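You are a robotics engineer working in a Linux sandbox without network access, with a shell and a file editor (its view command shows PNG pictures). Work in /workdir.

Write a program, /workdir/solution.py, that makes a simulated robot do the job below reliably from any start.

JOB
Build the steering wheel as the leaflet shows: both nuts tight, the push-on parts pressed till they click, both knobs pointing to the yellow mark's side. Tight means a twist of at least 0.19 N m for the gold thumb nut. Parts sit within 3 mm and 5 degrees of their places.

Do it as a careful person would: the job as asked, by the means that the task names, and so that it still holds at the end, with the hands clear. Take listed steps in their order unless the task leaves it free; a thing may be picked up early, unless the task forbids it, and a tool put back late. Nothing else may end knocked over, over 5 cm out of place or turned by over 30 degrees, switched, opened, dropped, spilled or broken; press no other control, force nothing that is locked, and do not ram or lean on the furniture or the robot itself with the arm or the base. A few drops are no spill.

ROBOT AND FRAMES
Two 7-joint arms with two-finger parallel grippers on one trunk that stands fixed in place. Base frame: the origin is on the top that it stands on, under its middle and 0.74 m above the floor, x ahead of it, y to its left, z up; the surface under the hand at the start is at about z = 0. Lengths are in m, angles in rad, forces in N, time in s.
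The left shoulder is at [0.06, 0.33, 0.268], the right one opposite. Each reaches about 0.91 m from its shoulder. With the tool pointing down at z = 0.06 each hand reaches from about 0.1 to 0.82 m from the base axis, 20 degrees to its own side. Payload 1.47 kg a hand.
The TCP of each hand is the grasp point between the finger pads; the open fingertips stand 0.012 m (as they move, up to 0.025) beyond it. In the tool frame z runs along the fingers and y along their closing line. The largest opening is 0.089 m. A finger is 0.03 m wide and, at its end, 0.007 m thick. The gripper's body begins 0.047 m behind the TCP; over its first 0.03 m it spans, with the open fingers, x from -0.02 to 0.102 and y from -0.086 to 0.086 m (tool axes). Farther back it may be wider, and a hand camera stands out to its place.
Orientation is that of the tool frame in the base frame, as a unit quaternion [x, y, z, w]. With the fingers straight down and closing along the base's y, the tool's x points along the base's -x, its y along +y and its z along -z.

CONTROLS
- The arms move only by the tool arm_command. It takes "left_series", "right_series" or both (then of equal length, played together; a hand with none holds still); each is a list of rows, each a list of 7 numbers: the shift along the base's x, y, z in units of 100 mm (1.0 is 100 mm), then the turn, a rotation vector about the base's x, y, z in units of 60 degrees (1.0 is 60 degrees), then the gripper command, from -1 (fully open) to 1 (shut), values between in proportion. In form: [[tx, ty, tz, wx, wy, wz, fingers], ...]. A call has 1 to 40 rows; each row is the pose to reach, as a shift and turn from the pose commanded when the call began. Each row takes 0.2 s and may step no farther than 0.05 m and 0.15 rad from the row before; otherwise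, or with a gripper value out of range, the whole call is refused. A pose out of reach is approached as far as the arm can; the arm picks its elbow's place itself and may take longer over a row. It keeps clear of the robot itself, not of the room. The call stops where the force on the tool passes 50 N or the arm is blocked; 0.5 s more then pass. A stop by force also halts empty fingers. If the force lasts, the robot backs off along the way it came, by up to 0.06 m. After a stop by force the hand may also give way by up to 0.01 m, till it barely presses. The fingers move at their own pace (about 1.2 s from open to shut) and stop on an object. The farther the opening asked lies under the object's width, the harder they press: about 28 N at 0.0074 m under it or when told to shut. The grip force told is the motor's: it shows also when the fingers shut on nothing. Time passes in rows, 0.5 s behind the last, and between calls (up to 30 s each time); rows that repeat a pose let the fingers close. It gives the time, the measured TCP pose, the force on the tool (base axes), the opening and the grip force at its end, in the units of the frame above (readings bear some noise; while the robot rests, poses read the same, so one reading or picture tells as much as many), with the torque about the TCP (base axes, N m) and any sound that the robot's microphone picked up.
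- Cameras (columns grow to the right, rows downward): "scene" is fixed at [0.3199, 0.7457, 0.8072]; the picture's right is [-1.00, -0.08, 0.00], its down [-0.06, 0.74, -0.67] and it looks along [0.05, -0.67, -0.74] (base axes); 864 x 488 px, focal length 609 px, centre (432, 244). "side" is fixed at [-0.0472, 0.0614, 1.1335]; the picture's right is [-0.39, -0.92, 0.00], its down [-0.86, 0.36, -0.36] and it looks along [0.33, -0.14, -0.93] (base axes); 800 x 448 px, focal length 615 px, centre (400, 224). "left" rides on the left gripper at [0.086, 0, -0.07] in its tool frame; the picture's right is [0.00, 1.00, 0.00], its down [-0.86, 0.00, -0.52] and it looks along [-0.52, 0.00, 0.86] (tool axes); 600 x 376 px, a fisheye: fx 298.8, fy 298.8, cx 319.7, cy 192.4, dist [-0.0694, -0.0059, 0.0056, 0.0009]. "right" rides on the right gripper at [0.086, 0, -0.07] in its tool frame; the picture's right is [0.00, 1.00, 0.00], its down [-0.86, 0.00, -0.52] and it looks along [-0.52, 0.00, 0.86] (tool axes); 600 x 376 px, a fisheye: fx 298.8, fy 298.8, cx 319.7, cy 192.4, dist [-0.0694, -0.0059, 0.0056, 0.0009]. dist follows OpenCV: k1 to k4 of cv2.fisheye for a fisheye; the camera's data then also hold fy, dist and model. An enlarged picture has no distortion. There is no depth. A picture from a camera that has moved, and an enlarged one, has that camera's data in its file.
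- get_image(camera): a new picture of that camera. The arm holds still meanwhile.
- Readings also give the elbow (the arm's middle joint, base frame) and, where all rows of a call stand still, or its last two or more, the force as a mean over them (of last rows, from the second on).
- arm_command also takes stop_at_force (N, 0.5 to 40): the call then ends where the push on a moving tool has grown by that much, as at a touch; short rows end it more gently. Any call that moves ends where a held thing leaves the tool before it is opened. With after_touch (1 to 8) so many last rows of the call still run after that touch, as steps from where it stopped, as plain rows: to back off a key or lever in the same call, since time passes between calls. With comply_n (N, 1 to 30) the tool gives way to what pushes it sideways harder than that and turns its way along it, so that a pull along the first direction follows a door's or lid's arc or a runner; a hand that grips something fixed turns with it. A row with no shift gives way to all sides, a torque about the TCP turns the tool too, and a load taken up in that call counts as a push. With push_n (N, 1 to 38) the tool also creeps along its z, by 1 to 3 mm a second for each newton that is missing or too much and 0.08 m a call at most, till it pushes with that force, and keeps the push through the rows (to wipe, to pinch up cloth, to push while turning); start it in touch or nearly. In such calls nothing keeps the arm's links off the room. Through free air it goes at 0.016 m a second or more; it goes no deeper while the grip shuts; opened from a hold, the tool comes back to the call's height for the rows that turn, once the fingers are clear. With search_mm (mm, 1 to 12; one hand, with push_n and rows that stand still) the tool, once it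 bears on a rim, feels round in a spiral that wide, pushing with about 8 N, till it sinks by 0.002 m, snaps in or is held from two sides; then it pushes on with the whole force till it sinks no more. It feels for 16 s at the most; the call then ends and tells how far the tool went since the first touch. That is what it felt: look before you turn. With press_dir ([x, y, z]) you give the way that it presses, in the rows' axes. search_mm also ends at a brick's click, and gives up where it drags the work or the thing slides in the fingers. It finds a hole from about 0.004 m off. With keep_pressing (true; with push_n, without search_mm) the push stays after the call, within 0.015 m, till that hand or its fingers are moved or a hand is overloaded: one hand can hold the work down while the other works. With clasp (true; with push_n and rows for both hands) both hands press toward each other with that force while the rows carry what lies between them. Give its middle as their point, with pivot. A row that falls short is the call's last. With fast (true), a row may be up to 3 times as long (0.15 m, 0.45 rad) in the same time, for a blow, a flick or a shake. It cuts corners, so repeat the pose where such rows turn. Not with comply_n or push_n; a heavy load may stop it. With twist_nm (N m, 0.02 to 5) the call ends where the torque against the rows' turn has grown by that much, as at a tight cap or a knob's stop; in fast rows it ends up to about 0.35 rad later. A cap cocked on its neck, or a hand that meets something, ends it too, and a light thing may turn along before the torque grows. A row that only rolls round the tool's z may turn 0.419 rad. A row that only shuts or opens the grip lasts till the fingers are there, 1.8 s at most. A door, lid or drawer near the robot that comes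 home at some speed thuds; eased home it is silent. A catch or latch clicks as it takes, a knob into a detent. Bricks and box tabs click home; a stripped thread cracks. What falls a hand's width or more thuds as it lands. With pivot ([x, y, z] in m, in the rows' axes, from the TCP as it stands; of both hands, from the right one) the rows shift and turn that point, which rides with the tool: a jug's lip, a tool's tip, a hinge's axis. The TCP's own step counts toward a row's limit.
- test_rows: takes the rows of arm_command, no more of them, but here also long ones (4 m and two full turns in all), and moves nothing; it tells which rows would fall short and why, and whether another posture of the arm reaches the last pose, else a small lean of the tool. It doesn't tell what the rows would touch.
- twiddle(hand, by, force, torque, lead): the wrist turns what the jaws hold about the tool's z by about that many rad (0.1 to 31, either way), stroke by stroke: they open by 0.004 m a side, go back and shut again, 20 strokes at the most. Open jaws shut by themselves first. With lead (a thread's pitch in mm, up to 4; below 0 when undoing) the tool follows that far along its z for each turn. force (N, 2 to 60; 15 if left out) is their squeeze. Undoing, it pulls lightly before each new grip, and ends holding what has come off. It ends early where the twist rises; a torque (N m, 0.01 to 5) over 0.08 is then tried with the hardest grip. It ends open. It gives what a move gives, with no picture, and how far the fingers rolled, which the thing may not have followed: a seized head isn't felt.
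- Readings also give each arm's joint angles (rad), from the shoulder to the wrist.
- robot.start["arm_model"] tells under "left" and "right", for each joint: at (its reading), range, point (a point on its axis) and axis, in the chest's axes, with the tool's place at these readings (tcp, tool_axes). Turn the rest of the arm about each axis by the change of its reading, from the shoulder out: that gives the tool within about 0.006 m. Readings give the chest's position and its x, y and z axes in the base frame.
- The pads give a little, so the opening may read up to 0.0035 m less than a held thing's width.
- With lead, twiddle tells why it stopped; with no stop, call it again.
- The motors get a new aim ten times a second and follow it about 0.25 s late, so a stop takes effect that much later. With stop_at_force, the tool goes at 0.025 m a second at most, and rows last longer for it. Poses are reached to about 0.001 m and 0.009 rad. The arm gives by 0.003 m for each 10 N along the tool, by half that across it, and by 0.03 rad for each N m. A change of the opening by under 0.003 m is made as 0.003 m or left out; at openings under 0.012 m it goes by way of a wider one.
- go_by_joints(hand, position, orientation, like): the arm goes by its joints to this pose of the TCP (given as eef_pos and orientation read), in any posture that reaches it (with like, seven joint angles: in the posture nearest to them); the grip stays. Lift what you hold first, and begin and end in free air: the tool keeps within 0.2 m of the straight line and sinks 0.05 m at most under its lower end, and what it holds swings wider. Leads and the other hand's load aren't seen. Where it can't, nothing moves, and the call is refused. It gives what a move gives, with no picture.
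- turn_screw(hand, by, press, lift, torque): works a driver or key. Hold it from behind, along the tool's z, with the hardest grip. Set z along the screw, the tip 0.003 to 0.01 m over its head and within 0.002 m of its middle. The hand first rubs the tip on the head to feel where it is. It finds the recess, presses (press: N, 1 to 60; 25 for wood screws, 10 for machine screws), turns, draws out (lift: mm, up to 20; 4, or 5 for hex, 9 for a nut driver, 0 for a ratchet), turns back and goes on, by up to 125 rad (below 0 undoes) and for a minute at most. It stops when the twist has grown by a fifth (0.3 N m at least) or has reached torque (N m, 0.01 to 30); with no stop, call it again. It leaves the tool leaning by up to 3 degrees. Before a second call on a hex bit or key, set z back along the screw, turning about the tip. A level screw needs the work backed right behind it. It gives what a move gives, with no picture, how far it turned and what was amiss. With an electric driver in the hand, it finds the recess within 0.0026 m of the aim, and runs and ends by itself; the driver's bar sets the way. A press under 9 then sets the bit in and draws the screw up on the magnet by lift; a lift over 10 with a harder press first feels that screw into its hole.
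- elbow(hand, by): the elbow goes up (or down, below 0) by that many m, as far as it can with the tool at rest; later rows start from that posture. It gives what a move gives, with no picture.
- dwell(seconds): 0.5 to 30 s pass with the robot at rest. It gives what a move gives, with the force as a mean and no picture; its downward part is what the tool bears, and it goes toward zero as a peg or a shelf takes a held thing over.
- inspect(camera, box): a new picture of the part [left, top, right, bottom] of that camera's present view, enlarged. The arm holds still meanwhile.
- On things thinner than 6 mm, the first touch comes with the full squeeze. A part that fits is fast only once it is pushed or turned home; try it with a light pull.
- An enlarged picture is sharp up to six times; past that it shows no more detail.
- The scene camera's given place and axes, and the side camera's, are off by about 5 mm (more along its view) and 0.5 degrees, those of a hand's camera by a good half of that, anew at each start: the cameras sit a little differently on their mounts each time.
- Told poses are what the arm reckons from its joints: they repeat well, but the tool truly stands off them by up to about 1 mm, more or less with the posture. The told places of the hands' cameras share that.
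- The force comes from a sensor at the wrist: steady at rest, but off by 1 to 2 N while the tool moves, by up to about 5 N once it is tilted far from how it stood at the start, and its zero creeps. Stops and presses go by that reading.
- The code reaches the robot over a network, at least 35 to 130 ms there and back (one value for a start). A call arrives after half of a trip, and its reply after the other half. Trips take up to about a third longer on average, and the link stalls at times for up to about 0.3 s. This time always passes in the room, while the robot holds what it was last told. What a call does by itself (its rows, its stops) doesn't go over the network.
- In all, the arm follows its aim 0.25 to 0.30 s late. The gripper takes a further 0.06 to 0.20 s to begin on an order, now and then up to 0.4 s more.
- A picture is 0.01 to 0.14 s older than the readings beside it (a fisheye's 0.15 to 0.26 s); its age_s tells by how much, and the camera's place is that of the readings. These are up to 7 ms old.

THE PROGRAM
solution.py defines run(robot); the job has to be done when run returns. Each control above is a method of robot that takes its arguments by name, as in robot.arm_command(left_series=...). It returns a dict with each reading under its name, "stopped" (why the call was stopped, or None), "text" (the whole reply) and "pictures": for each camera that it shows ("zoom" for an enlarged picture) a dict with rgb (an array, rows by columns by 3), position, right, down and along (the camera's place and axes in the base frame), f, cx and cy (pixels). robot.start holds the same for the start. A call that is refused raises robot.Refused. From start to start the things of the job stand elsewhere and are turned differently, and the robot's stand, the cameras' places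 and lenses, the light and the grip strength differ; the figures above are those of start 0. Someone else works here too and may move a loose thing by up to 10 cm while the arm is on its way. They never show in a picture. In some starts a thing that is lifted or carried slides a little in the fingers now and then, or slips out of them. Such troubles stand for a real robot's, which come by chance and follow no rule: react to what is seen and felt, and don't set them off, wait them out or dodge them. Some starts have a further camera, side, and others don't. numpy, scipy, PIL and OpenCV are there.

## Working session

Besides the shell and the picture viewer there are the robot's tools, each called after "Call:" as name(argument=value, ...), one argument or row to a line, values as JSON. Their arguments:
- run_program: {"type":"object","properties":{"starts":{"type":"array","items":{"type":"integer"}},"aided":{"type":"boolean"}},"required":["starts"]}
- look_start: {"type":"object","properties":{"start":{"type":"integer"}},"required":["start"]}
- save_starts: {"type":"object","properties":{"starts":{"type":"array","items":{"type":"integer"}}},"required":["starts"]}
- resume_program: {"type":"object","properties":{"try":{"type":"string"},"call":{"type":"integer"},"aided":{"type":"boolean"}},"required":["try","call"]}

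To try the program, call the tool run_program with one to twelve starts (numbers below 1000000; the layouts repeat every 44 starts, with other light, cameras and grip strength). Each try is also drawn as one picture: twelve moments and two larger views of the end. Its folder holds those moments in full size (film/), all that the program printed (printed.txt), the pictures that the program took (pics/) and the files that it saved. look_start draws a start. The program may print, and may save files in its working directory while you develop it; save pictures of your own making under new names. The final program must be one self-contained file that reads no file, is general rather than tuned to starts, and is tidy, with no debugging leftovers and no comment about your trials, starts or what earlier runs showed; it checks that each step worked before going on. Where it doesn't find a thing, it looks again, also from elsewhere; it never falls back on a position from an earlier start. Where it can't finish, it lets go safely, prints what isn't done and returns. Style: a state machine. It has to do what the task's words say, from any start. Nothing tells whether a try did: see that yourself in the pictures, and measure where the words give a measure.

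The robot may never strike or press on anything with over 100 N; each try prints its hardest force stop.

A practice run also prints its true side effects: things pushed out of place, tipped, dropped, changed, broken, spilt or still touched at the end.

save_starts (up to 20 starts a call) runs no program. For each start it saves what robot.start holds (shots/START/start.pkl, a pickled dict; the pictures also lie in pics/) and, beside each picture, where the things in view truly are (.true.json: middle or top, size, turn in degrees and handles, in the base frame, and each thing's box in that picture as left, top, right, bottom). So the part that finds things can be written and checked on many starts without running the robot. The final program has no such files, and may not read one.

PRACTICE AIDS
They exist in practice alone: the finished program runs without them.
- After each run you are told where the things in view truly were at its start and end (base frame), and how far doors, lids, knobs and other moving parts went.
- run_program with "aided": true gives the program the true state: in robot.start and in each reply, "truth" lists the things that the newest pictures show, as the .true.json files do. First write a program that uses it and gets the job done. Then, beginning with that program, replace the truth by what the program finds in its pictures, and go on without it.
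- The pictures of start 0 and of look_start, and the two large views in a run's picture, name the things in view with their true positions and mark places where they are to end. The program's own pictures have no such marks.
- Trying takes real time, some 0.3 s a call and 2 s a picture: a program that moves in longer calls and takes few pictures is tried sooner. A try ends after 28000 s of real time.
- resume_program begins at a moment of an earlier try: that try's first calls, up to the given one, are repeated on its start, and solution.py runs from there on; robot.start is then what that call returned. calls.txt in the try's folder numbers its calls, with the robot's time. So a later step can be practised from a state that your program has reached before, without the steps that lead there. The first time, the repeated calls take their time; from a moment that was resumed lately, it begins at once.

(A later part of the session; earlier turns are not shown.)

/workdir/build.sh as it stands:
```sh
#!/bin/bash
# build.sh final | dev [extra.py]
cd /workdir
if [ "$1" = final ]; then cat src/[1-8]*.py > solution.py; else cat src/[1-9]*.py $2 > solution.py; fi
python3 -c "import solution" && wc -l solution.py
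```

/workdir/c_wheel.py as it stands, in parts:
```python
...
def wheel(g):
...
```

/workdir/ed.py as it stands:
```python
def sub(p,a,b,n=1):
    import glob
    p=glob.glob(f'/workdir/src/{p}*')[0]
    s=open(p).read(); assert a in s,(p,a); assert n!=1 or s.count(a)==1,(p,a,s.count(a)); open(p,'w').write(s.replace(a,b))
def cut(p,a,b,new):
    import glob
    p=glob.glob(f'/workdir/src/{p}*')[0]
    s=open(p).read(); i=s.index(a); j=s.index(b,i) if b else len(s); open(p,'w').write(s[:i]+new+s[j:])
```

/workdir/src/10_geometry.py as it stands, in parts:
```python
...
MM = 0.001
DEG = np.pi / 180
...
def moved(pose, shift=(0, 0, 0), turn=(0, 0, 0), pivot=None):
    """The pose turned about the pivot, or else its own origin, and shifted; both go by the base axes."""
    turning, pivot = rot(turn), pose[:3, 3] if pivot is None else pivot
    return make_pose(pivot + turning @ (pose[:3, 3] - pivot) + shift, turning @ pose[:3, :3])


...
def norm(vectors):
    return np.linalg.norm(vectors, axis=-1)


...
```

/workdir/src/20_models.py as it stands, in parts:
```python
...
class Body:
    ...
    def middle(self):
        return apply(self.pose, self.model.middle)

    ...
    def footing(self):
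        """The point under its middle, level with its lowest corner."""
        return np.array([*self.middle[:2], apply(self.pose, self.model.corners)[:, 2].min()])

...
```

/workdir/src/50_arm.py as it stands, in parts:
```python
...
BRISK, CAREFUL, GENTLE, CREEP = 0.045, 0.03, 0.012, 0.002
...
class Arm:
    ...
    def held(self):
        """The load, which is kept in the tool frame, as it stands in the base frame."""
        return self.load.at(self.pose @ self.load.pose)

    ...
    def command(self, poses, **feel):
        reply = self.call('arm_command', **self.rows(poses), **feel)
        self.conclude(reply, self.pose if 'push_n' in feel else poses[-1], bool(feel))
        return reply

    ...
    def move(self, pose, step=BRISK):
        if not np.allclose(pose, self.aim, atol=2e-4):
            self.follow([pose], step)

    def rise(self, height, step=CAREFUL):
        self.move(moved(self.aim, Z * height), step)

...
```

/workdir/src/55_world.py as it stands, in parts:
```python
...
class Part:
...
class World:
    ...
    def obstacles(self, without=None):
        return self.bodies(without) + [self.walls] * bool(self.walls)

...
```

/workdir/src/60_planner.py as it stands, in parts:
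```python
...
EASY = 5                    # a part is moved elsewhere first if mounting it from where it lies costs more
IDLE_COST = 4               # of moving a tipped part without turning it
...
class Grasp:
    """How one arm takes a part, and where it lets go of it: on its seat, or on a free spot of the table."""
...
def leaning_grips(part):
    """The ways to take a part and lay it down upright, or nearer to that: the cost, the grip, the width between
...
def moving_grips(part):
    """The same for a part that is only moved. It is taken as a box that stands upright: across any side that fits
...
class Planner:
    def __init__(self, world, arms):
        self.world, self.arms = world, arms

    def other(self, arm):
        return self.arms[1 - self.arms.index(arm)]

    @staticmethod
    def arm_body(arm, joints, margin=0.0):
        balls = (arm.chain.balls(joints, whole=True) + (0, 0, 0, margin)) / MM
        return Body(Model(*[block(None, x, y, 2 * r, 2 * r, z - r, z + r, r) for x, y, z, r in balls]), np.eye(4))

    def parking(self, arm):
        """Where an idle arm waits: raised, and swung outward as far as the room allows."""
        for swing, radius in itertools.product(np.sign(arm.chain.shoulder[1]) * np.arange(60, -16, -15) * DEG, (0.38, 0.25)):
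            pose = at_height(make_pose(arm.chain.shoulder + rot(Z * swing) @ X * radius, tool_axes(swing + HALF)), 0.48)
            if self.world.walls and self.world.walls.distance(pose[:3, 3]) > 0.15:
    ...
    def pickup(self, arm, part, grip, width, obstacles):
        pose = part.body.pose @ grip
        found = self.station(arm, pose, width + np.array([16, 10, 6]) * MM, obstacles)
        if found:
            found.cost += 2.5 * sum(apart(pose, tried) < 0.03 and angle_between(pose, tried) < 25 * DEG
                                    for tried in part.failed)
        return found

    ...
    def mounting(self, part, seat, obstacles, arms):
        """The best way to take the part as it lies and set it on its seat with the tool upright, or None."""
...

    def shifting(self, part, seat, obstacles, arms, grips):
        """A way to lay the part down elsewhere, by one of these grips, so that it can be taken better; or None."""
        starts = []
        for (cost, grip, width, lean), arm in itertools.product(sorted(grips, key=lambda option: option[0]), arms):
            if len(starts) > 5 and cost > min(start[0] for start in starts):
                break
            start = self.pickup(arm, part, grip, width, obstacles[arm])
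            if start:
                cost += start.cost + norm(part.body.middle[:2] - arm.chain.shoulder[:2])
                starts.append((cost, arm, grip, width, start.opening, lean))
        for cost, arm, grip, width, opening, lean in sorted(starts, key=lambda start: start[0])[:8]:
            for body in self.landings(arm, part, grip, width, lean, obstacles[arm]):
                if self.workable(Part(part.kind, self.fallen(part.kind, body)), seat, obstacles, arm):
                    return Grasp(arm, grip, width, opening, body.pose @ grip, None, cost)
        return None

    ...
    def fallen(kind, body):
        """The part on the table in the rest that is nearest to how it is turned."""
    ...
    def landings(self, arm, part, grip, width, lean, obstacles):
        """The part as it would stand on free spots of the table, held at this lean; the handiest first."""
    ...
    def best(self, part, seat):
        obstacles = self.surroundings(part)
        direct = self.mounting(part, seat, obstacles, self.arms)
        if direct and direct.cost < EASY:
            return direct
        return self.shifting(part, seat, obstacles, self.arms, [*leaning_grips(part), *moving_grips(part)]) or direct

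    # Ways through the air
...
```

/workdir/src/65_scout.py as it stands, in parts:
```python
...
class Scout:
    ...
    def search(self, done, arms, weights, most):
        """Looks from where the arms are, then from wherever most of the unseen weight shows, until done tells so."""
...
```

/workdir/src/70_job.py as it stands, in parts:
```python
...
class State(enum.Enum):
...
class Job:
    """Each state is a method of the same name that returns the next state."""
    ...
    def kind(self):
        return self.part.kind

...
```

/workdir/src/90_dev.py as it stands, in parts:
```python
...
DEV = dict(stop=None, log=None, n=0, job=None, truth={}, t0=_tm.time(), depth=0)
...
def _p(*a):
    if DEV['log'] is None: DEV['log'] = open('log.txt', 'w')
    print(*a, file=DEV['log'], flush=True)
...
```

```bash
cd /workdir && python3 - <<'E'
from ed import *
cut('60',"    def shifting(","    @staticmethod\n    def fallen",'''    def shifting(self, part, seat, obstacles, arms, grips, foresight):
        """A way to lay the part down elsewhere, by one of these grips, so that it can be taken better; or None.
        Foresight is the number of further moves that are checked."""
        starts = []
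        for (cost, grip, width, lean), arm in itertools.product(sorted(grips, key=lambda option: option[0]), arms):
            if len(starts) > 5 and cost > min(start[0] for start in starts):
                break
            start = self.pickup(arm, part, grip, width, obstacles[arm])
            if start:
                cost += start.cost + norm(part.body.middle[:2] - arm.chain.shoulder[:2])
                starts.append((cost, arm, grip, width, start.opening, lean))
        for cost, arm, grip, width, opening, lean in sorted(starts, key=lambda start: start[0])[:8]:
            for body in self.landings(arm, part, grip, width, lean, obstacles[arm]):
                laid = Part(part.kind, self.fallen(part.kind, body))
                if not foresight or self.workable(laid, seat, obstacles, arm, foresight - 1):
                    return Grasp(arm, grip, width, opening, body.pose @ grip, None, cost)
        return None

    def workable(self, part, seat, obstacles, arm, foresight):
        """Whether the arm could with ease mount the part as it lies or, if it is tipped, turn it."""
        if part.body.tilt < 40 * DEG:
            way = self.mounting(part, seat, obstacles, [arm])
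        else:
            way = self.shifting(part, seat, obstacles, [arm], leaning_grips(part), foresight)
        return way and way.cost < (EASY if way.turn is not None else IDLE_COST)

''')
sub('60',"""        return self.shifting(part, seat, obstacles, self.arms, [*leaning_grips(part), *moving_grips(part)]) or direct
""","""        grips, on_table = [*leaning_grips(part), *moving_grips(part)], part.body.footing[2] < 3 * MM
        return (self.shifting(part, seat, obstacles, self.arms, grips, on_table) or direct
                or self.shifting(part, seat, obstacles, self.arms, grips, 0))
""")
sub('60',"grips, on_table = [*leaning_grips(part), *moving_grips(part)], part.body.footing[2] < 3 * MM","grips, foresight = [*leaning_grips(part), *moving_grips(part)], int(part.body.footing[2] < 3 * MM)")
sub('60',"self.arms, grips, on_table)","self.arms, grips, foresight)")
E
(timeout 400 python3 t_onwheel.py 1 90 cap knob nut 2>&1 | tail -20 > o1.txt &) ; timeout 400 python3 t_onwheel.py 2 70 bar display grip 2>&1 | tail -20 > o2.txt; sleep 60; cat o1.txt o2.txt | sed 's/np.int64//g'
```

```text
5 purple knob rest 2 tilt 180 [42. 26.] z70 l c1.3 w20 op8 d0.45 lean 40>-29  18.5s
1 blue cap rest 2 tilt 180 [87. 51.] z68 l c1.5 w19 op8 d0.60 lean 55>-18  15.8s
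3 green cap rest 2 tilt 180 [-54. -19.] z70 l c4.3 w19 op8 d0.46 lean 45>-28  12.3s
0 orange knob rest 2 tilt 180 [-103.   15.] z45 l c1.8 w20 op8 d0.44 lean 50>-19  10.4s
[(('cap', (0), True), 10), (('cap', (1), False), 1), (('cap', (1), True), 15), (('cap', (2), True), 15), (('knob', (0), True), 4), (('knob', (1), True), 5), (('knob', (2), True), 13), (('nut', (0), True), 1), (('nut', (1), True), 3), (('nut', (2), True), 3)]
[(('bar', (0), True), 11), (('bar', (1), True), 5), (('bar', (2), True), 5), (('bar', (3), True), 4), (('display', (0), True), 4), (('display', (1), True), 2), (('display', (2), True), 3), (('display', (3), True), 7), (('display', (4), True), 3), (('display', (5), True), 3), (('grip', (0), True), 7), (('grip', (1), True), 6), (('grip', (2), True), 10)]
```

```bash
cd /workdir && pkill -f t_onwheel; cat > x/drops.py <<'E'

MOST_TRIES = 10
_RNG = np.random.default_rng()
_DONE = set()
def _stop(job, st):
    if st is State.ALIGN and id(job.part) not in _DONE:
        _DONE.add(id(job.part))
        if _RNG.random() < _CHANCE:
            a = job.arm; top = 0.082 if job.kind.foot < 60 and job.kind.name != 'hand grip' else 0.098
            a.rise(max(top - a.held.footing[2], 0.002))
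            toward = -(a.held.middle - job.world.wheel.middle) * (1, 1, 0) * _RNG.uniform(0, .6)
            a.move(moved(a.aim, toward + np.r_[_RNG.uniform(-.035, .035, 2), 0], Z * _RNG.uniform(-.3, .3)), CAREFUL)
            a.opening = a.gap + .015; a.command([moved(a.aim, np.r_[_RNG.uniform(-.01, .01, 2), 0])]); _p('   FORCED DROP')
            return State.DROPPED
DEV['stop'] = _stop
_f0 = Job.finish
def _finish(job):
    if job.part and not job.part.seat and job.kind.fastening != 'lay' and not job.arm.load:
        _p('   GAVE UP', job.kind.name); print('gave up', job.kind.name); job.part.seat = job.seat; job.scout.lost = None
        return State.CHOOSE
    return _f0(job)
Job.finish = _finish
_CHANCE = 0.45
E
./build.sh dev x/drops.py
```

```text
2056 solution.py
```

Call:
run_program(
  starts=[5,6,8,11],
  aided=true,
)

```text
start 5: the program ran to its end; ended at 279 s after 152 calls; force stops 0; side effects: none; picture: runs/027_start5/film.png
truly, at the start (base frame, m): green circuit board middle [0.33, 0.331, 0.006], turned 11.0 degrees; aluminium face plate middle [0.488, -0.244, 0.008], turned 92.0 degrees; dash display middle [0.375, 0.488, 0.01], turned -115.0 degrees; shift light bar middle [0.571, 0.472, 0.006], turned 22.0 degrees; gold thumb nut middle [0.224, 0.149, 0.008], turned 10.0 degrees; gold thumb nut middle [0.277, -0.134, 0.008], turned -1.0 degrees; orange knob middle [0.669, -0.299, 0.009], turned -105.0 degrees; purple knob middle [0.454, 0.44, 0.009], turned -134.0 degrees; red button cap middle [0.333, -0.192, 0.007], turned 81.0 degrees; yellow button cap middle [0.362, -0.125, 0.007], turned 16.0 degrees; green button cap middle [0.293, -0.206, 0.007], turned -23.0 degrees; blue button cap middle [0.673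, -0.184, 0.007], turned 30.0 degrees; red hand grip middle [0.48, 0.322, 0.01], turned 164.0 degrees; red hand grip middle [0.357, -0.314, 0.01], turned 37.0 degrees; carbon wheel plate middle [0.381, 0.08, 0.044], turned -90.0 degrees
truly, at the end (base frame, m): green circuit board middle [0.377, 0.045, 0.077], turned -101.0 degrees; aluminium face plate middle [0.488, -0.244, 0.008], turned 92.0 degrees; dash display middle [0.375, 0.488, 0.01], turned -115.0 degrees; shift light bar middle [0.571, 0.472, 0.006], turned 22.0 degrees; gold thumb nut middle [0.224, 0.149, 0.008], turned 10.0 degrees; gold thumb nut middle [0.277, -0.134, 0.008], turned -1.0 degrees; orange knob middle [0.669, -0.299, 0.009], turned -105.0 degrees; purple knob middle [0.454, 0.44, 0.009], turned -134.0 degrees; red button cap middle [0.333, -0.192, 0.007], turned 81.0 degrees; yellow button cap middle [0.362, -0.125, 0.007], turned 16.0 degrees; green button cap middle [0.293, -0.206, 0.007], turned -23.0 degrees; blue button cap middle [0.673, -0.184, 0.007], turned 30.0 degrees; red hand grip middle [0.48, 0.322, 0.01], turned 164.0 degrees; red hand grip middle [0.357, -0.314, 0.01], turned 37.0 degrees
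Not mounted: circuit board, light bar, display, face plate, thumb nut, thumb nut, orange knob, purple knob, red cap, yellow cap, green cap, blue cap, hand grip, hand grip

start 6: the program ran to its end; ended at 1238 s after 781 calls; force stops 0; side effects: none; picture: runs/027_start6/film.png
truly, at the start (base frame, m): green circuit board middle [0.381, 0.467, 0.006], turned 47.0 degrees; aluminium face plate middle [0.64, -0.299, 0.008], turned -84.0 degrees; dash display middle [0.258, 0.139, 0.01], turned 114.0 degrees; shift light bar middle [0.587, 0.294, 0.006], turned -52.0 degrees; gold thumb nut middle [0.478, 0.236, 0.008], turned -44.0 degrees; gold thumb nut middle [0.324, -0.18, 0.008], turned -97.0 degrees; orange knob middle [0.478, -0.263, 0.009], turned -43.0 degrees; purple knob middle [0.621, 0.36, 0.009], turned 4.0 degrees; red button cap middle [0.321, -0.385, 0.007], turned -148.0 degrees; yellow button cap middle [0.433, -0.423, 0.007], turned -63.0 degrees; green button cap middle [0.427, -0.178, 0.007], turned 81.0 degrees; blue button cap middle [0.469, -0.206, 0.007], turned 142.0 degrees; red hand grip middle [0.225, 0.341, 0.01], turned 168.0 degrees; red hand grip middle [0.214, -0.123, 0.01], turned -52.0 degrees; carbon wheel plate middle [0.382, 0.03, 0.044], turned -90.0 degrees; leaflet middle [0.649, 0.026, 0.133], turned -89.0 degrees
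truly, at the end (base frame, m): 
gave up thumb nut
gave up purple knob
The steering wheel is built.

start 8: the program ran to its end; ended at 1513 s after 929 calls; force stops 0; side effects: none; picture: runs/027_start8/film.png
truly, at the start (base frame, m): green circuit board middle [0.27, 0.303, 0.006], turned 140.0 degrees; aluminium face plate middle [0.344, -0.356, 0.008], turned 136.0 degrees; dash display middle [0.513, 0.049, 0.01], turned -60.0 degrees; shift light bar middle [0.73, 0.303, 0.006], turned -99.0 degrees; gold thumb nut middle [0.486, 0.189, 0.008], turned -107.0 degrees; gold thumb nut middle [0.148, -0.081, 0.008], turned -178.0 degrees; orange knob middle [0.511, -0.307, 0.009], turned -71.0 degrees; purple knob middle [0.424, 0.433, 0.009], turned -47.0 degrees; red button cap middle [0.505, -0.203, 0.007], turned 57.0 degrees; yellow button cap middle [0.269, 0.021, 0.007], turned 88.0 degrees; green button cap middle [0.488, -0.486, 0.007], turned 119.0 degrees; blue button cap middle [0.392, -0.547, 0.007], turned 96.0 degrees; red hand grip middle [0.375, 0.144, 0.01], turned -74.0 degrees; red hand grip middle [0.633, -0.393, 0.01], turned -44.0 degrees; leaflet middle [0.672, -0.083, 0.133], turned -90.0 degrees; carbon wheel plate middle [0.381, -0.07, 0.044], turned -90.0 degrees
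truly, at the end (base frame, m): green circuit board middle [0.378, -0.071, 0.056], turned -92.0 degrees; aluminium face plate middle [0.378, -0.07, 0.074], turned -92.0 degrees; dash display middle [0.39, -0.071, 0.062], turned -92.0 degrees; shift light bar middle [0.599, 0.301, 0.01], turned -129.0 degrees; gold thumb nut middle [-0.004, 0.078, 0.011], turned 77.0 degrees; gold thumb nut middle [0.335, -0.134, 0.076], turned 144.0 degrees; orange knob middle [0.347, -0.033, 0.08], turned -92.0 degrees; purple knob middle [0.344, -0.103, 0.08], turned -92.0 degrees; red button cap middle [0.417, -0.013, 0.078], turned 70.0 degrees; yellow button cap middle [0.347, -0.029, 0.096], turned 74.0 degrees; green button cap middle [0.547, -0.012, 0.009], turned -99.0 degrees; blue button cap middle [0.376, -0.128, 0.078], turned 49.0 degrees; red hand grip middle [0.383, 0.048, 0.056], turned -92.0 degrees; red hand grip middle [0.373, -0.188, 0.056], turned 87.0 degrees
gave up light bar
gave up thumb nut
gave up yellow cap
gave up green cap
The steering wheel is built.

start 11: the program ran to its end; ended at 1857 s after 1027 calls; force stops 0; side effects: sw orange on the floor; picture: runs/027_start11/film.png
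truly, at the start (base frame, m): green circuit board middle [0.325, 0.532, 0.006], turned 147.0 degrees; aluminium face plate middle [0.617, -0.289, 0.008], turned 179.0 degrees; dash display middle [0.38, 0.304, 0.01], turned 11.0 degrees; shift light bar middle [0.685, 0.424, 0.006], turned -62.0 degrees; gold thumb nut middle [0.219, 0.239, 0.008], turned 46.0 degrees; gold thumb nut middle [0.301, -0.108, 0.008], turned -103.0 degrees; orange knob middle [0.442, -0.297, 0.009], turned 118.0 degrees; purple knob middle [0.516, 0.295, 0.009], turned 149.0 degrees; red button cap middle [0.376, -0.23, 0.007], turned -26.0 degrees; yellow button cap middle [0.121, -0.088, 0.007], turned -4.0 degrees; green button cap middle [0.276, -0.004, 0.007], turned -6.0 degrees; blue button cap middle [0.558, -0.157, 0.007], turned 114.0 degrees; red hand grip middle [0.5, 0.415, 0.01], turned -106.0 degrees; red hand grip middle [0.498, 0.094, 0.01], turned -162.0 degrees; carbon wheel plate middle [0.381, 0.13, 0.044], turned -90.0 degrees; leaflet middle [0.677, 0.125, 0.133], turned -89.0 degrees
truly, at the end (base frame, m): green circuit board middle [0.378, 0.129, 0.056], turned -93.0 degrees; aluminium face plate middle [0.378, 0.129, 0.074], turned -93.0 degrees; dash display middle [0.39, 0.129, 0.062], turned -93.0 degrees; shift light bar middle [0.456, 0.169, 0.006], turned -101.0 degrees; gold thumb nut middle [0.341, 0.198, 0.076], turned 70.0 degrees; gold thumb nut middle [0.335, 0.066, 0.076], turned -63.0 degrees; orange knob middle [-0.188, 0.185, -0.73], turned -169.0 degrees; purple knob middle [0.343, 0.096, 0.08], turned -94.0 degrees; red button cap middle [0.417, 0.185, 0.078], turned -39.0 degrees; yellow button cap middle [0.341, 0.184, 0.015],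 turned -24.0 degrees; green button cap middle [0.411, 0.069, 0.078], turned 34.0 degrees; blue button cap middle [0.375, 0.071, 0.078], turned 149.0 degrees; red hand grip middle [0.383, 0.248, 0.056], turned -93.0 degrees; red hand grip middle [0.373, 0.012, 0.056], turned -93.0 degrees
gave up light bar
gave up orange knob
gave up yellow cap
The steering wheel is built.
```

```bash
cd /workdir; cat > seq.py <<'E'
import sys,re
AB=dict(SURVEY='SV',FIND='FIND',PLAN='p',APPROACH='a',GRASP='g',SET_DOWN='set',CARRY='c',ALIGN='al',INSERT='in',FASTEN='f',CHECK='ck',PRESS='pr',TURN='turn',DROPPED='DROP',BLOCKED='BLK',FINISH='FIN')
for run in sys.argv[1:]:
    print('##',run); cur=[]; name='survey'; t0=0
    for l in open(f'runs/{run}/log.txt'):
        if l.startswith('=='):
            st=l.split()[1]; t=int(re.search(r' t(\d+) real',l)[1])
            if st=='CHOOSE': print(f' {name} {t-t0}s:',' '.join(cur)); cur=[]; t0=t; name=None
            else:
                name=name or re.match(r'== \S+ ([a-z]+ [a-z]+|display)',l)[1]
                cur.append(AB[st])
        elif 'FORCED' in l: cur.append('(forced)')
        elif 'RAISED Blocked' in l: cur.append('['+','.join(x.split(':')[0] for x in re.findall(r"'(.*?)'",l))+']')
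        elif 'search_mm' in l: cur.append('S' if 'stopped' in l else 'S-')
        elif 'NOTED' in l and cur and cur[-1]!='SV':
            m=re.search(r'\[(.*?)\] y\S+ t(\S+)(?: ERR \[(.*?)\] y(\S+) T(\S+))?',l)
            cur.append('<z%.0f t%.0f'%(float(m[1].split()[2]),float(m[2]))+('/%s e%.0f'%(m[5],sum(float(x)**2 for x in m[3].split())**.5) if m[3] else '')+'>')
        elif 'plan None' in l: cur.append('NONE')
        elif 'REFUSED' in l: cur.append('REF')
        elif 'Traceback' in l: cur.append('CRASH')
        elif 'fingers rolled:' in l: cur.append('%.0f'%float(re.search(r'rolled: (\S+)',l)[1])+'T'*('rose to' in l))
        elif 'push_n' in l and 'snap' in l: cur.append(re.search(r"push_n': (\d+)",l)[1]+'!')
        elif 'snap' in l: cur.append('!!')
    print(f' {name}:',' '.join(cur))
E
python3 seq.py 027_start5 027_start6 027_start8 027_start11 | cut -c1-330
```

```text
## 027_start5
 survey 52s: SV
 circuit board: p a g c al (forced) DROP FIND <z78 t6/5 e2> p a FIND <z77 t5/5 e2> p a FIND <z77 t5/5 e2> p a FIND <z77 t5/5 e2> p a FIND <z77 t5/5 e2> p a FIND <z77 t5/5 e2> p a FIND <z77 t5/5 e2> p a FIND <z76 t5/5 e2> p a FIND <z77 t5/5 e2> p a FIND <z77 t5/5 e2> p FIN
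## 027_start6
 survey 6s: SV
 circuit board 91s: p a g c al (forced) DROP FIND <z72 t0/0 e1> p a g c al in f ck
 light bar 104s: p a g set p a g set p a g c al in f ck pr 20! ck
 display 49s: p a g c al in f ck pr 30! ck
 face plate 83s: p a g c al (forced) DROP FIND <z80 t0/2 e4> p a g c al in f ck
 thumb nut 169s: p a g c al in S f 19 13T ck
 thumb nut 84s: p a g c al (forced) DROP FIND <z8 t180> p a [approach,move,follow,command,conclude] BLK p a REF REF [approach,travel,move,follow,command,conclude] BLK p a REF REF [approach,travel,move,follow,command,conclude] BLK p a REF REF [approach,travel,move,follow,command,conclude] BLK p a REF REF [approach,travel,move,fol
 orange knob 53s: p a g c al in S f ck pr 30! ck
 purple knob 142s: p a g c al (forced) DROP FIND <z9 t180> p a p a p a p a p a p a p a p a p a p
 red cap 81s: p a g c al (forced) DROP FIND <z75 t0> p a g c al in f ck pr 30! ck
 yellow cap 58s: p a g c al in S f ck pr 30! ck
 green cap 82s: p a g c al (forced) DROP FIND <z51 t0> p a g c al in S f ck pr 20! ck
 blue cap 39s: p a g c al in f ck pr 30! ck
 hand grip 39s: p a g c al in f ck pr 30! ck
 hand grip 153s: p a g set p a g c al (forced) DROP FIND <z90 t37> p a p a p a g c al in S- al in f ck pr 30! ck
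 hand grip: FIN
## 027_start8
 survey 34s: SV
 circuit board 105s: p a g set p a g c al (forced) DROP FIND <z70 t12/12 e2> p a g c al in f ck
 light bar 168s: p a g set FIND <z71 t90/0 e377> p a FIND <z64 t109/0 e454> p a p a p a p a p NONE
 display 45s: p a g c al in f ck pr 30! ck
 face plate 54s: p a g c al (forced) DROP FIND <z8 t0/0 e2> p a g c al in f ck
 thumb nut 216s: p a g c al (forced) DROP FIND <z78 t0/11 e3> p a p a g c al in S f 17 15T ck
 thumb nut 153s: p a g c al (forced) DROP FIND <z91 t0/0 e18> p a p a g [grasp] BLK p a g [grasp] BLK p a g [grasp] BLK p a p a g [grasp] BLK p a p a p a g [grasp] BLK p
 orange knob 148s: p a g c al (forced) DROP FIND <z9 t180/180 e2> p a g set p a p a g set p a g c al in S f ck pr 30! ck
 purple knob 141s: p a g c al (forced) DROP FIND <z80 t0/8 e1> p a p a g set p a g c al in S f ck pr 20! ck
 red cap 37s: p a g c al in f ck pr 30! ck
 yellow cap 136s: p a g c al (forced) DROP FIND <z56 t84/0 e115> p a FIND <z54 t90/0 e116> p a p a FIND <z54 t90/0 e116> p a p a FIND <z56 t94/0 e114> p a p a FIND <z55 t90/0 e116> p a p a p
 green cap 89s: p a p a g c al (forced) DROP FIND <z10 t90/90 e6> p a p a p a p a p a p a p a p a p
 blue cap 82s: p a p a g c al (forced) DROP FIND <z97 t13/0 e2> p a p a p a g c al in f ck pr 20! ck
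 hand grip 44s: p a g c al in f ck pr 20! ck
 hand grip 57s: p a p a g c al in f ck pr 20! ck
 hand grip: FIN
## 027_start11
 survey 44s: SV
 circuit board 38s: p a g c al in f ck
 light bar 136s: p a g set p a g set p a g c al (forced) DROP FIND <z51 t90/90 e51> p a p a FIND <z6 t90/90 e2> p NONE
 display 110s: p a g c al (forced) DROP FIND <z82 t19/14 e14> p a p a g c al in f ck pr 20! ck
 face plate 44s: p a g c al in S f ck
 thumb nut 352s: p a p a g set p a g c al (forced) DROP FIND <z76 t0/0 e2> p a g c al in S- DROP FIND <z87 t72/0 e6> p a p a g DROP FIND <z87 t72/0 e6> p a p a g c al in S f 21 11T ck
 thumb nut 183s: p a g c al in S f 18 15 0T ck
 orange knob 225s: p a g c al (forced) DROP FIND REF REF REF REF REF REF
 purple knob 95s: p a g c al (forced) DROP FIND <z81 t0/0 e2> p a g c al in f ck pr 20! ck
 red cap 69s: p a FIND <z6 t0/0 e2> p a g c al in S f ck pr 30! ck
 yellow cap 215s: p a g c al (forced) DROP FIND <z82 t80/180 e126> p a p a p a p a FIND <z72 t168/180 e129> p a p a FIND <z89 t8/180 e74> p a FIND <z60 t102/180 e131> p a FIND <z82 t81/180 e133> p a p
 green cap 48s: p a g c al in S f ck pr 20! ck
 blue cap 192s: p a g c al (forced) DROP FIND <z95 t90/90 e18> p a p a p a p a p a g set p a g set p a g c al in f ck pr 30! ck
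 hand grip 64s: p a g set p a g c al in f ck pr 30! ck
 hand grip 38s: p a g c al in f ck pr 20! ck
 hand grip: FIN
```

```bash
cd /workdir && ls && wc -l src/* x/* && cat build.sh && ls runs | tail -20
```

```text
ba.py
base.py
build.sh
c_fing.py
c_parts.py
c_parts2.py
c_wheel.py
c_z.py
delta_l.pkl
delta_r.pkl
dev.py
e1.py
e2.py
e3.py
e4.py
e5.py
e6.py
ed.py
ih.py
ins.py
kin.py
leaf.py
lg.sh
lib0.py
m_col.py
m_face.py
m_grip.py
m_small.py
m_wheel.py
mk.sh
mont.py
o1.txt
o2.txt
pics
rect.py
rp.py
runs
seq.py
shots
solution.py
src
src_bak1
start0
t_a.py
t_cal.py
t_draw.py
t_find.py
t_hand.py
t_held.py
t_held2.py
t_leads.py
t_onwheel.py
t_plan.py
t_ptr.py
t_route.py
t_self.py
t_self2.py
t_table.py
v
wheel_fit.pkl
x
    97 src/10_geometry.py
   132 src/20_models.py
    87 src/25_parts.py
    68 src/28_kinds.py
   210 src/30_vision.py
   171 src/40_finding.py
   228 src/50_arm.py
    82 src/55_world.py
   374 src/60_planner.py
   132 src/65_scout.py
   328 src/70_job.py
   124 src/90_dev.py
    23 x/drops.py
    19 x/e26.py
     2 x/quick.py
    24 x/self.py
     1 x/survey.py
  2102 total
#!/bin/bash
# build.sh final | dev [extra.py]
cd /workdir
if [ "$1" = final ]; then cat src/[1-8]*.py > solution.py; else cat src/[1-9]*.py $2 > solution.py; fi
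python3 -c "import solution" && wc -l solution.py
022_start7
023_start0
023_start10
023_start7
023_start9
024_start0
024_start10
024_start9
025_start0
025_start10
025_start13
025_start9
026_start1
026_start2
026_start3
026_start4
027_start11
027_start5
027_start6
027_start8
```

```bash
cd /workdir && cat src/70_job.py
```

```text
# ---------------------------------------------------------------- the job

MOST_TRIES = 30             # rounds of planning for one part
OVER_RIM = 12 * MM          # a part is lined up this far above its seat's rim
NUT_TORQUE = 0.25
NUT_RUN = 22                # a nut that is tight after fewer rad than this has jammed on its way


class State(enum.Enum):
    SURVEY, CHOOSE, FIND, PLAN, APPROACH, GRASP, SET_DOWN, CARRY, ALIGN, INSERT, FASTEN, CHECK, PRESS, TURN = range(14)
    DROPPED, BLOCKED, FINISH, DONE = range(14, 18)


class Job:
    """Each state is a method of the same name that returns the next state."""

    def __init__(self, robot):
        readings = dict(robot.start)
        self.robot, self.world = robot, World()
        self.arms = [Arm(robot, readings, side) for side in ('left', 'right')]
        self.planner = Planner(self.world, self.arms)
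        self.scout = Scout(self.world, self.planner)
        self.arm, self.part, self.seat, self.way = self.arms[0], None, None, None
        self.visits = collections.Counter()         # of each state, for the present part
        self.last_seen, self.felt_home, self.skew = None, False, 0.0

    def run(self):
        state = State.SURVEY
        while state is not State.DONE:
            self.visits[state] += 1
            try:
                state = getattr(self, state.name.lower())()
            except Dropped:
                state = State.DROPPED
            except (Blocked, self.robot.Refused):
                state = State.BLOCKED

    @property
    def kind(self):
        return self.part.kind

    # Finding

    def survey(self):
        world = self.world
        for arm in self.arms:
            arm.calibrate()
        everywhere = np.ones(len(SPOTS))
        if not self.scout.search(lambda: world.wheel, self.arms, everywhere, 12):
            return State.FINISH
        self.scout.search(lambda: world.leaflet and not any(map(world.missing, KINDS)), self.arms, everywhere, 16)
        return State.CHOOSE

    def choose(self):
        """Takes up the leaflet's next step, with the part that lies nearest to a free seat of its kind."""
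        world = self.world
        kind = next((part.kind for part in world.parts if not part.seat), None)
        if kind is None:
            return State.FINISH
        parts = [part for part in world.parts if part.kind is kind]
        pairs = [(part, seat) for part in parts if not part.seat for seat in set(kind.seats) - {part.seat for part in parts}]
        self.part, self.seat = min(pairs, key=lambda pair: apart(pair[0].body.pose, world.seat_pose(kind, pair[1]))
                                   if pair[0].body else np.inf)
        self.visits.clear()
        self.last_seen, self.felt_home = None, False
        return State.PLAN if self.part.body else State.FIND

    def find(self):
        """Looks for the part, first round the place where it was last seen."""
        self.part.body, self.scout.lost, weights = None, self.kind, np.ones(len(SPOTS))
        if self.last_seen is not None:
            weights += 50 * np.exp(-(norm((SPOTS - self.last_seen)[:, :2]) / 0.15) ** 2)
        spare = [part for part in self.world.missing(self.kind) if part is not self.part]
        if not self.scout.search(lambda: len(self.world.missing(self.kind)) <= len(spare), [self.arm], weights, 24):
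            return State.FINISH
        self.part = self.part if self.part.body else spare[0]
        return State.PLAN

    def look_closely(self, reach):
        """Finds the part again within reach of where it is believed to lie, and tells whether it is there."""
        part, arm, others = self.part, self.arm, self.world.bodies(self.part)
        self.last_seen = part.body.middle
        view = arm.zoom(part.body.middle, part.kind.model.span + reach)
        match = recognise(view, part.kind, part.body.footing, reach, others, part.body)
        part.body = match.body if match.holds(0.45, 0.3) and hue_fits(view, part.kind, match.body) else None
        return part.body is not None

    # Picking

    def plan(self):
        self.way = self.planner.best(self.part, self.seat) if self.visits[State.PLAN] <= MOST_TRIES else None
        if not self.way:
            return State.FINISH
        self.arm = self.way.arm
        return State.APPROACH

    def approach(self):
        """Comes down over the part in two stages, looking at it from each; if it lies otherwise than thought, plans anew."""
        arm, idle, planned = self.arm, self.planner.other(self.arm), self.part.body.pose @ self.way.grip
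        if not (self.planner.travel(idle, self.planner.parking(idle)) and self.planner.travel(arm, moved(planned, Z * HOVER))):
            raise Blocked
        for height, opening, reach in ((HOVER, max(self.way.opening, 0.05), 0.02), (0.035, self.way.opening, 0.008)):
            arm.grip(opening)
            arm.move(moved(self.part.body.pose @ self.way.grip, Z * height), CAREFUL)
            if not self.look_closely(reach):
                return State.FIND
            pose = self.part.body.pose @ self.way.grip
            if norm((pose - planned)[:3, 3]) > 6 * MM or angle_between(pose, planned) > 6 * DEG:
                return State.PLAN
        return State.GRASP

    def grasp(self):
        """Comes down on the part in the plane of the pads, and shuts the fingers."""
        arm, pose = self.arm, self.part.body.pose @ self.way.grip
        upward = unit(Z - pose[:3, 1] * pose[2, 1])
        if not arm.reaches([moved(pose, upward * 0.026), pose]):
            raise Blocked
        arm.move(moved(pose, upward * 0.026), GENTLE)
        if arm.touch(pose, 5, 4 * MM):
            arm.move(moved(arm.aim, upward * 1.5 * MM))
            if norm((arm.aim - pose)[:3, 3]) > 5 * MM:
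                raise Blocked
        arm.grip(0)
        if abs(arm.gap - self.way.width) > 3.5 * MM:
            arm.grip(self.way.opening)
            raise Blocked
        arm.load, self.part.body = Body(self.kind.model, inverse(self.way.grip)), None
        self.visits[State.INSERT] = 0
        arm.rise(0.02, GENTLE)
        return State.SET_DOWN if self.way.turn is None else State.CARRY

    def bring(self, goal):
        """Takes the load to the goal, low over the table where that can be done."""
        poses = self.planner.low_route(self.arm, goal, self.part)
        if poses and self.arm.reaches(poses[::-max(len(poses) // 8, 1)][::-1]):
            self.arm.follow(poses, CAREFUL)
        elif not self.planner.travel(self.arm, goal, self.part):
            raise Blocked

    def set_down(self):
        """Lays the part on a free spot of the table and looks how it has come to rest."""
        arm = self.arm
        self.bring(moved(self.way.goal, Z * 0.02))
        arm.touch(moved(self.way.goal, Z * -0.004), 3, 3 * MM)
        self.part.body = self.planner.fallen(self.kind, arm.held)
        arm.release(12 * MM)
        arm.rise(HOVER)
        arm.grip(max(arm.opening, 0.05))
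        return State.PLAN if self.look_closely(0.025) else State.FIND

    # Mounting

    @property
    def seated(self):
        return Body(self.kind.model, self.world.seat_pose(self.kind, self.seat, self.way.turn))

    def goal(self, height=0.0):
        """The tool's pose with the load this far above its seat."""
        return moved(self.seated.pose @ inverse(self.arm.load.pose), Z * height)

    def height_left(self):
        return self.arm.pose[2, 3] - self.goal()[2, 3]

    def over_rim(self):
        return self.goal((self.kind.rim - self.kind.foot) * MM + OVER_RIM)

    def carry(self):
        self.bring(self.over_rim())
        return State.ALIGN

    def look_at_seat(self, hider):
        """A picture of the seat, by which the wheel's place is set right. The hider is a body that covers some of it."""
        world = self.world
        view = self.arm.zoom(self.seated.pose[:3, 3], self.kind.model.span + 0.05)
        carrier, inside = world.carrier(self.kind)
        match = settle(view, carrier, 6 * MM, 3 * DEG, [*inside, hider], doubts(4, 1, 0.2, 2))
        if match.holds(0.45, 0.08):
            world.place_wheel(match.body.pose)
            view.eye = view.eye - Z * (match.body.middle - carrier.middle)[2]
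        return view

    def align(self):
        """Measures the part in the fingers and its seat in one picture, and moves until they are in line."""
        arm = self.arm
        for _ in range(4):
            view = self.look_at_seat(arm.held)
            match = in_fingers(view, arm.held, arm.pose[:3, :3])
            if match.holds(0.35, 0.15):
                held = pointing(view, match.body) if self.kind.pointer else match.body
                arm.load = held.at(inverse(arm.pose) @ held.pose)
            elif self.visits[State.BLOCKED] < 2:
                raise Blocked
            corners = apply(arm.load.pose, self.kind.model.corners)
            error = norm((apply(self.over_rim(), corners) - apply(arm.pose, corners))[:, :2]).max()
            arm.move(self.over_rim(), GENTLE)
            if error < 2.5 * MM:
                break
        return State.INSERT

    def insert(self):
        """Lowers the part until it bears, and feels for the hole if it stands on the rim."""
        arm, fastening = self.arm, self.kind.fastening
        arm.sounds.clear()
        arm.touch(self.goal(-6 * MM))
        if self.height_left() < {'lay': 2.5, 'press': 3.5, 'screw': 0}[fastening] * MM:
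            return State.FASTEN
        found = arm.push(6, search_mm=3)['stopped']
        if found and fastening == 'lay':
            arm.touch(self.goal(-6 * MM))
        if found and self.height_left() < {'lay': 3, 'press': 7, 'screw': 7}[fastening] * MM:
            return State.FASTEN
        arm.withdraw(self.over_rim()[2, 3] - arm.pose[2, 3])
        if self.visits[State.INSERT] > 2:
            raise Blocked
        return State.ALIGN

    def fasten(self):
        """Screws a nut tight, and lets go. A push-on part is pressed only when it has been seen to stand right."""
        self.felt_home = self.screw() if self.kind.fastening == 'screw' else self.kind.fastening == 'lay'
        self.let_go()
        return State.CHECK

    def let_go(self):
        self.arm.load = None
        self.arm.grip(max(self.arm.opening, self.way.width + 5 * MM))
        self.arm.withdraw(0.04)

    def screw(self):
        """Runs the nut down its stud and tells whether it got tight at the foot. One that has jammed is undone."""
        arm, rolled = self.arm, 0.0
        for _ in range(4):
            reply = arm.twiddle(by=31, force=15, torque=NUT_TORQUE, lead=1.0)
            rolled += abs(reply['fingers rolled'])
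            if 'rose to the torque' in reply['text']:
                if rolled < NUT_RUN:
                    arm.twiddle(by=-rolled - 3, force=40, torque=2 * NUT_TORQUE, lead=-1.0)
                return rolled >= NUT_RUN
            if arm.gap < self.way.width:
                break
        return False

    def check(self):
        """Looks how the part sits. It is pressed or turned where that is missing, and taken again if it is off its seat."""
        kind, visits = self.kind, self.visits
        self.arm.grip(max(self.arm.opening, 0.05))
        view = self.look_at_seat(self.seated)
        match = settle(view, self.seated, 5 * MM, 20 * DEG * (kind.period > 0), [], doubts(4, 3, 2, 6))
        body = pointing(view, match.body) if kind.pointer else match.body
        offset, self.last_seen = body.middle - self.seated.middle, body.middle
        self.skew = wrap(heading(body.pose[:3, 0]) - heading(self.seated.pose[:3, 0])) * kind.pointer
        slack, tilt = (3.5 * MM, 2.5 * DEG) if kind.fastening == 'lay' else (4.5 * MM, 7 * DEG)
        in_line = match.holds(0.45, 0.3) and norm(offset[:2]) < slack and body.tilt < tilt
        if self.felt_home and (in_line or kind.fastening != 'lay' or visits[State.CHECK] > 2):
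            self.part.seat = self.seat
            return State.CHOOSE
        if in_line and kind.fastening == 'press' and visits[State.PRESS] < visits[State.FASTEN]:
            return State.TURN if abs(self.skew) > 1.8 * DEG and visits[State.TURN] < 5 else State.PRESS
        self.part.body, self.felt_home = body if match.holds() else None, False
        return State.PLAN if self.part.body else State.FIND

    def press(self):
        """Presses the part with the tips of the shut fingers, ever harder until it clicks."""
        arm = self.arm
        top = self.seated.pose[:3, 3] + Z * (self.kind.model.high[2] + fingertip(0))
        top = make_pose(top, tool_axes(tool_angles(arm.aim)[0]))
        arm.grip(0)
        arm.move(moved(top, Z * 0.012), GENTLE)
        arm.touch(moved(top, Z * -0.004))
        for force in (20, 30, 38):
            if 'snap' not in arm.sounds:
                arm.push(force, slant=0.35)
        if 'snap' not in arm.sounds:
            arm.shove(-2.5 * MM, 3)
        self.felt_home = 'snap' in arm.sounds
        arm.withdraw(0.03)
        return State.CHECK

    def turn(self):
        """Takes a knob by its sides again and turns it by what its pointer is off; once it has clicked it is fast."""
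        arm, pose = self.arm, self.seated.pose @ self.way.grip
        arm.grip(self.way.width + 6 * MM)
        arm.move(moved(pose, Z * 0.022), GENTLE)
        if not arm.touch(moved(pose, Z * 2 * MM), 5, 4 * MM):
            arm.grip(0)
            arm.follow([moved(arm.aim, turn=Z * -self.skew, pivot=self.seated.middle)], twist_nm=0.1)
        self.let_go()
        return State.CHECK

    # Mishaps and the end

    def dropped(self):
        arm = self.arm
        self.last_seen, arm.load = arm.held.middle, None
        arm.grip(0.05)
        self.planner.travel(arm, self.planner.lookout(arm, self.last_seen))
        return State.FIND

    def blocked(self):
        """Draws back. A load is put down again, and a grasp that has failed isn't preferred next time."""
        arm = self.arm
        if self.visits[State.BLOCKED] > MOST_TRIES or not self.part:
            return State.FINISH
        arm.follow([at_height(arm.aim, max(arm.aim[2, 3], np.clip(arm.aim[2, 3] + 0.03, 0.11, 0.16)))], CAREFUL, stop_at_force=20)
        if arm.load:
            self.way = self.planner.putting_back(arm, self.part)
            return State.SET_DOWN if self.way else State.FINISH
        if not self.part.body:
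            return State.CHECK if self.felt_home else State.FIND
        self.part.failed.append(self.part.body.pose @ self.way.grip)
        return State.PLAN

    def finish(self):
        for arm in self.arms:
            try:
                if arm.load:
                    arm.touch(at_height(arm.aim, 0), 3, 5 * MM)
                    arm.release()
                    arm.rise(0.05)
                self.planner.travel(arm, self.planner.parking(arm))
            except (Dropped, Blocked, self.robot.Refused):
                arm.load = None
        undone = [part.kind.name for part in self.world.parts if not part.seat]
        print('Not mounted: ' + ', '.join(undone) if undone else 'The steering wheel is built.')
        return State.DONE


def run(robot):
    Job(robot).run()
```

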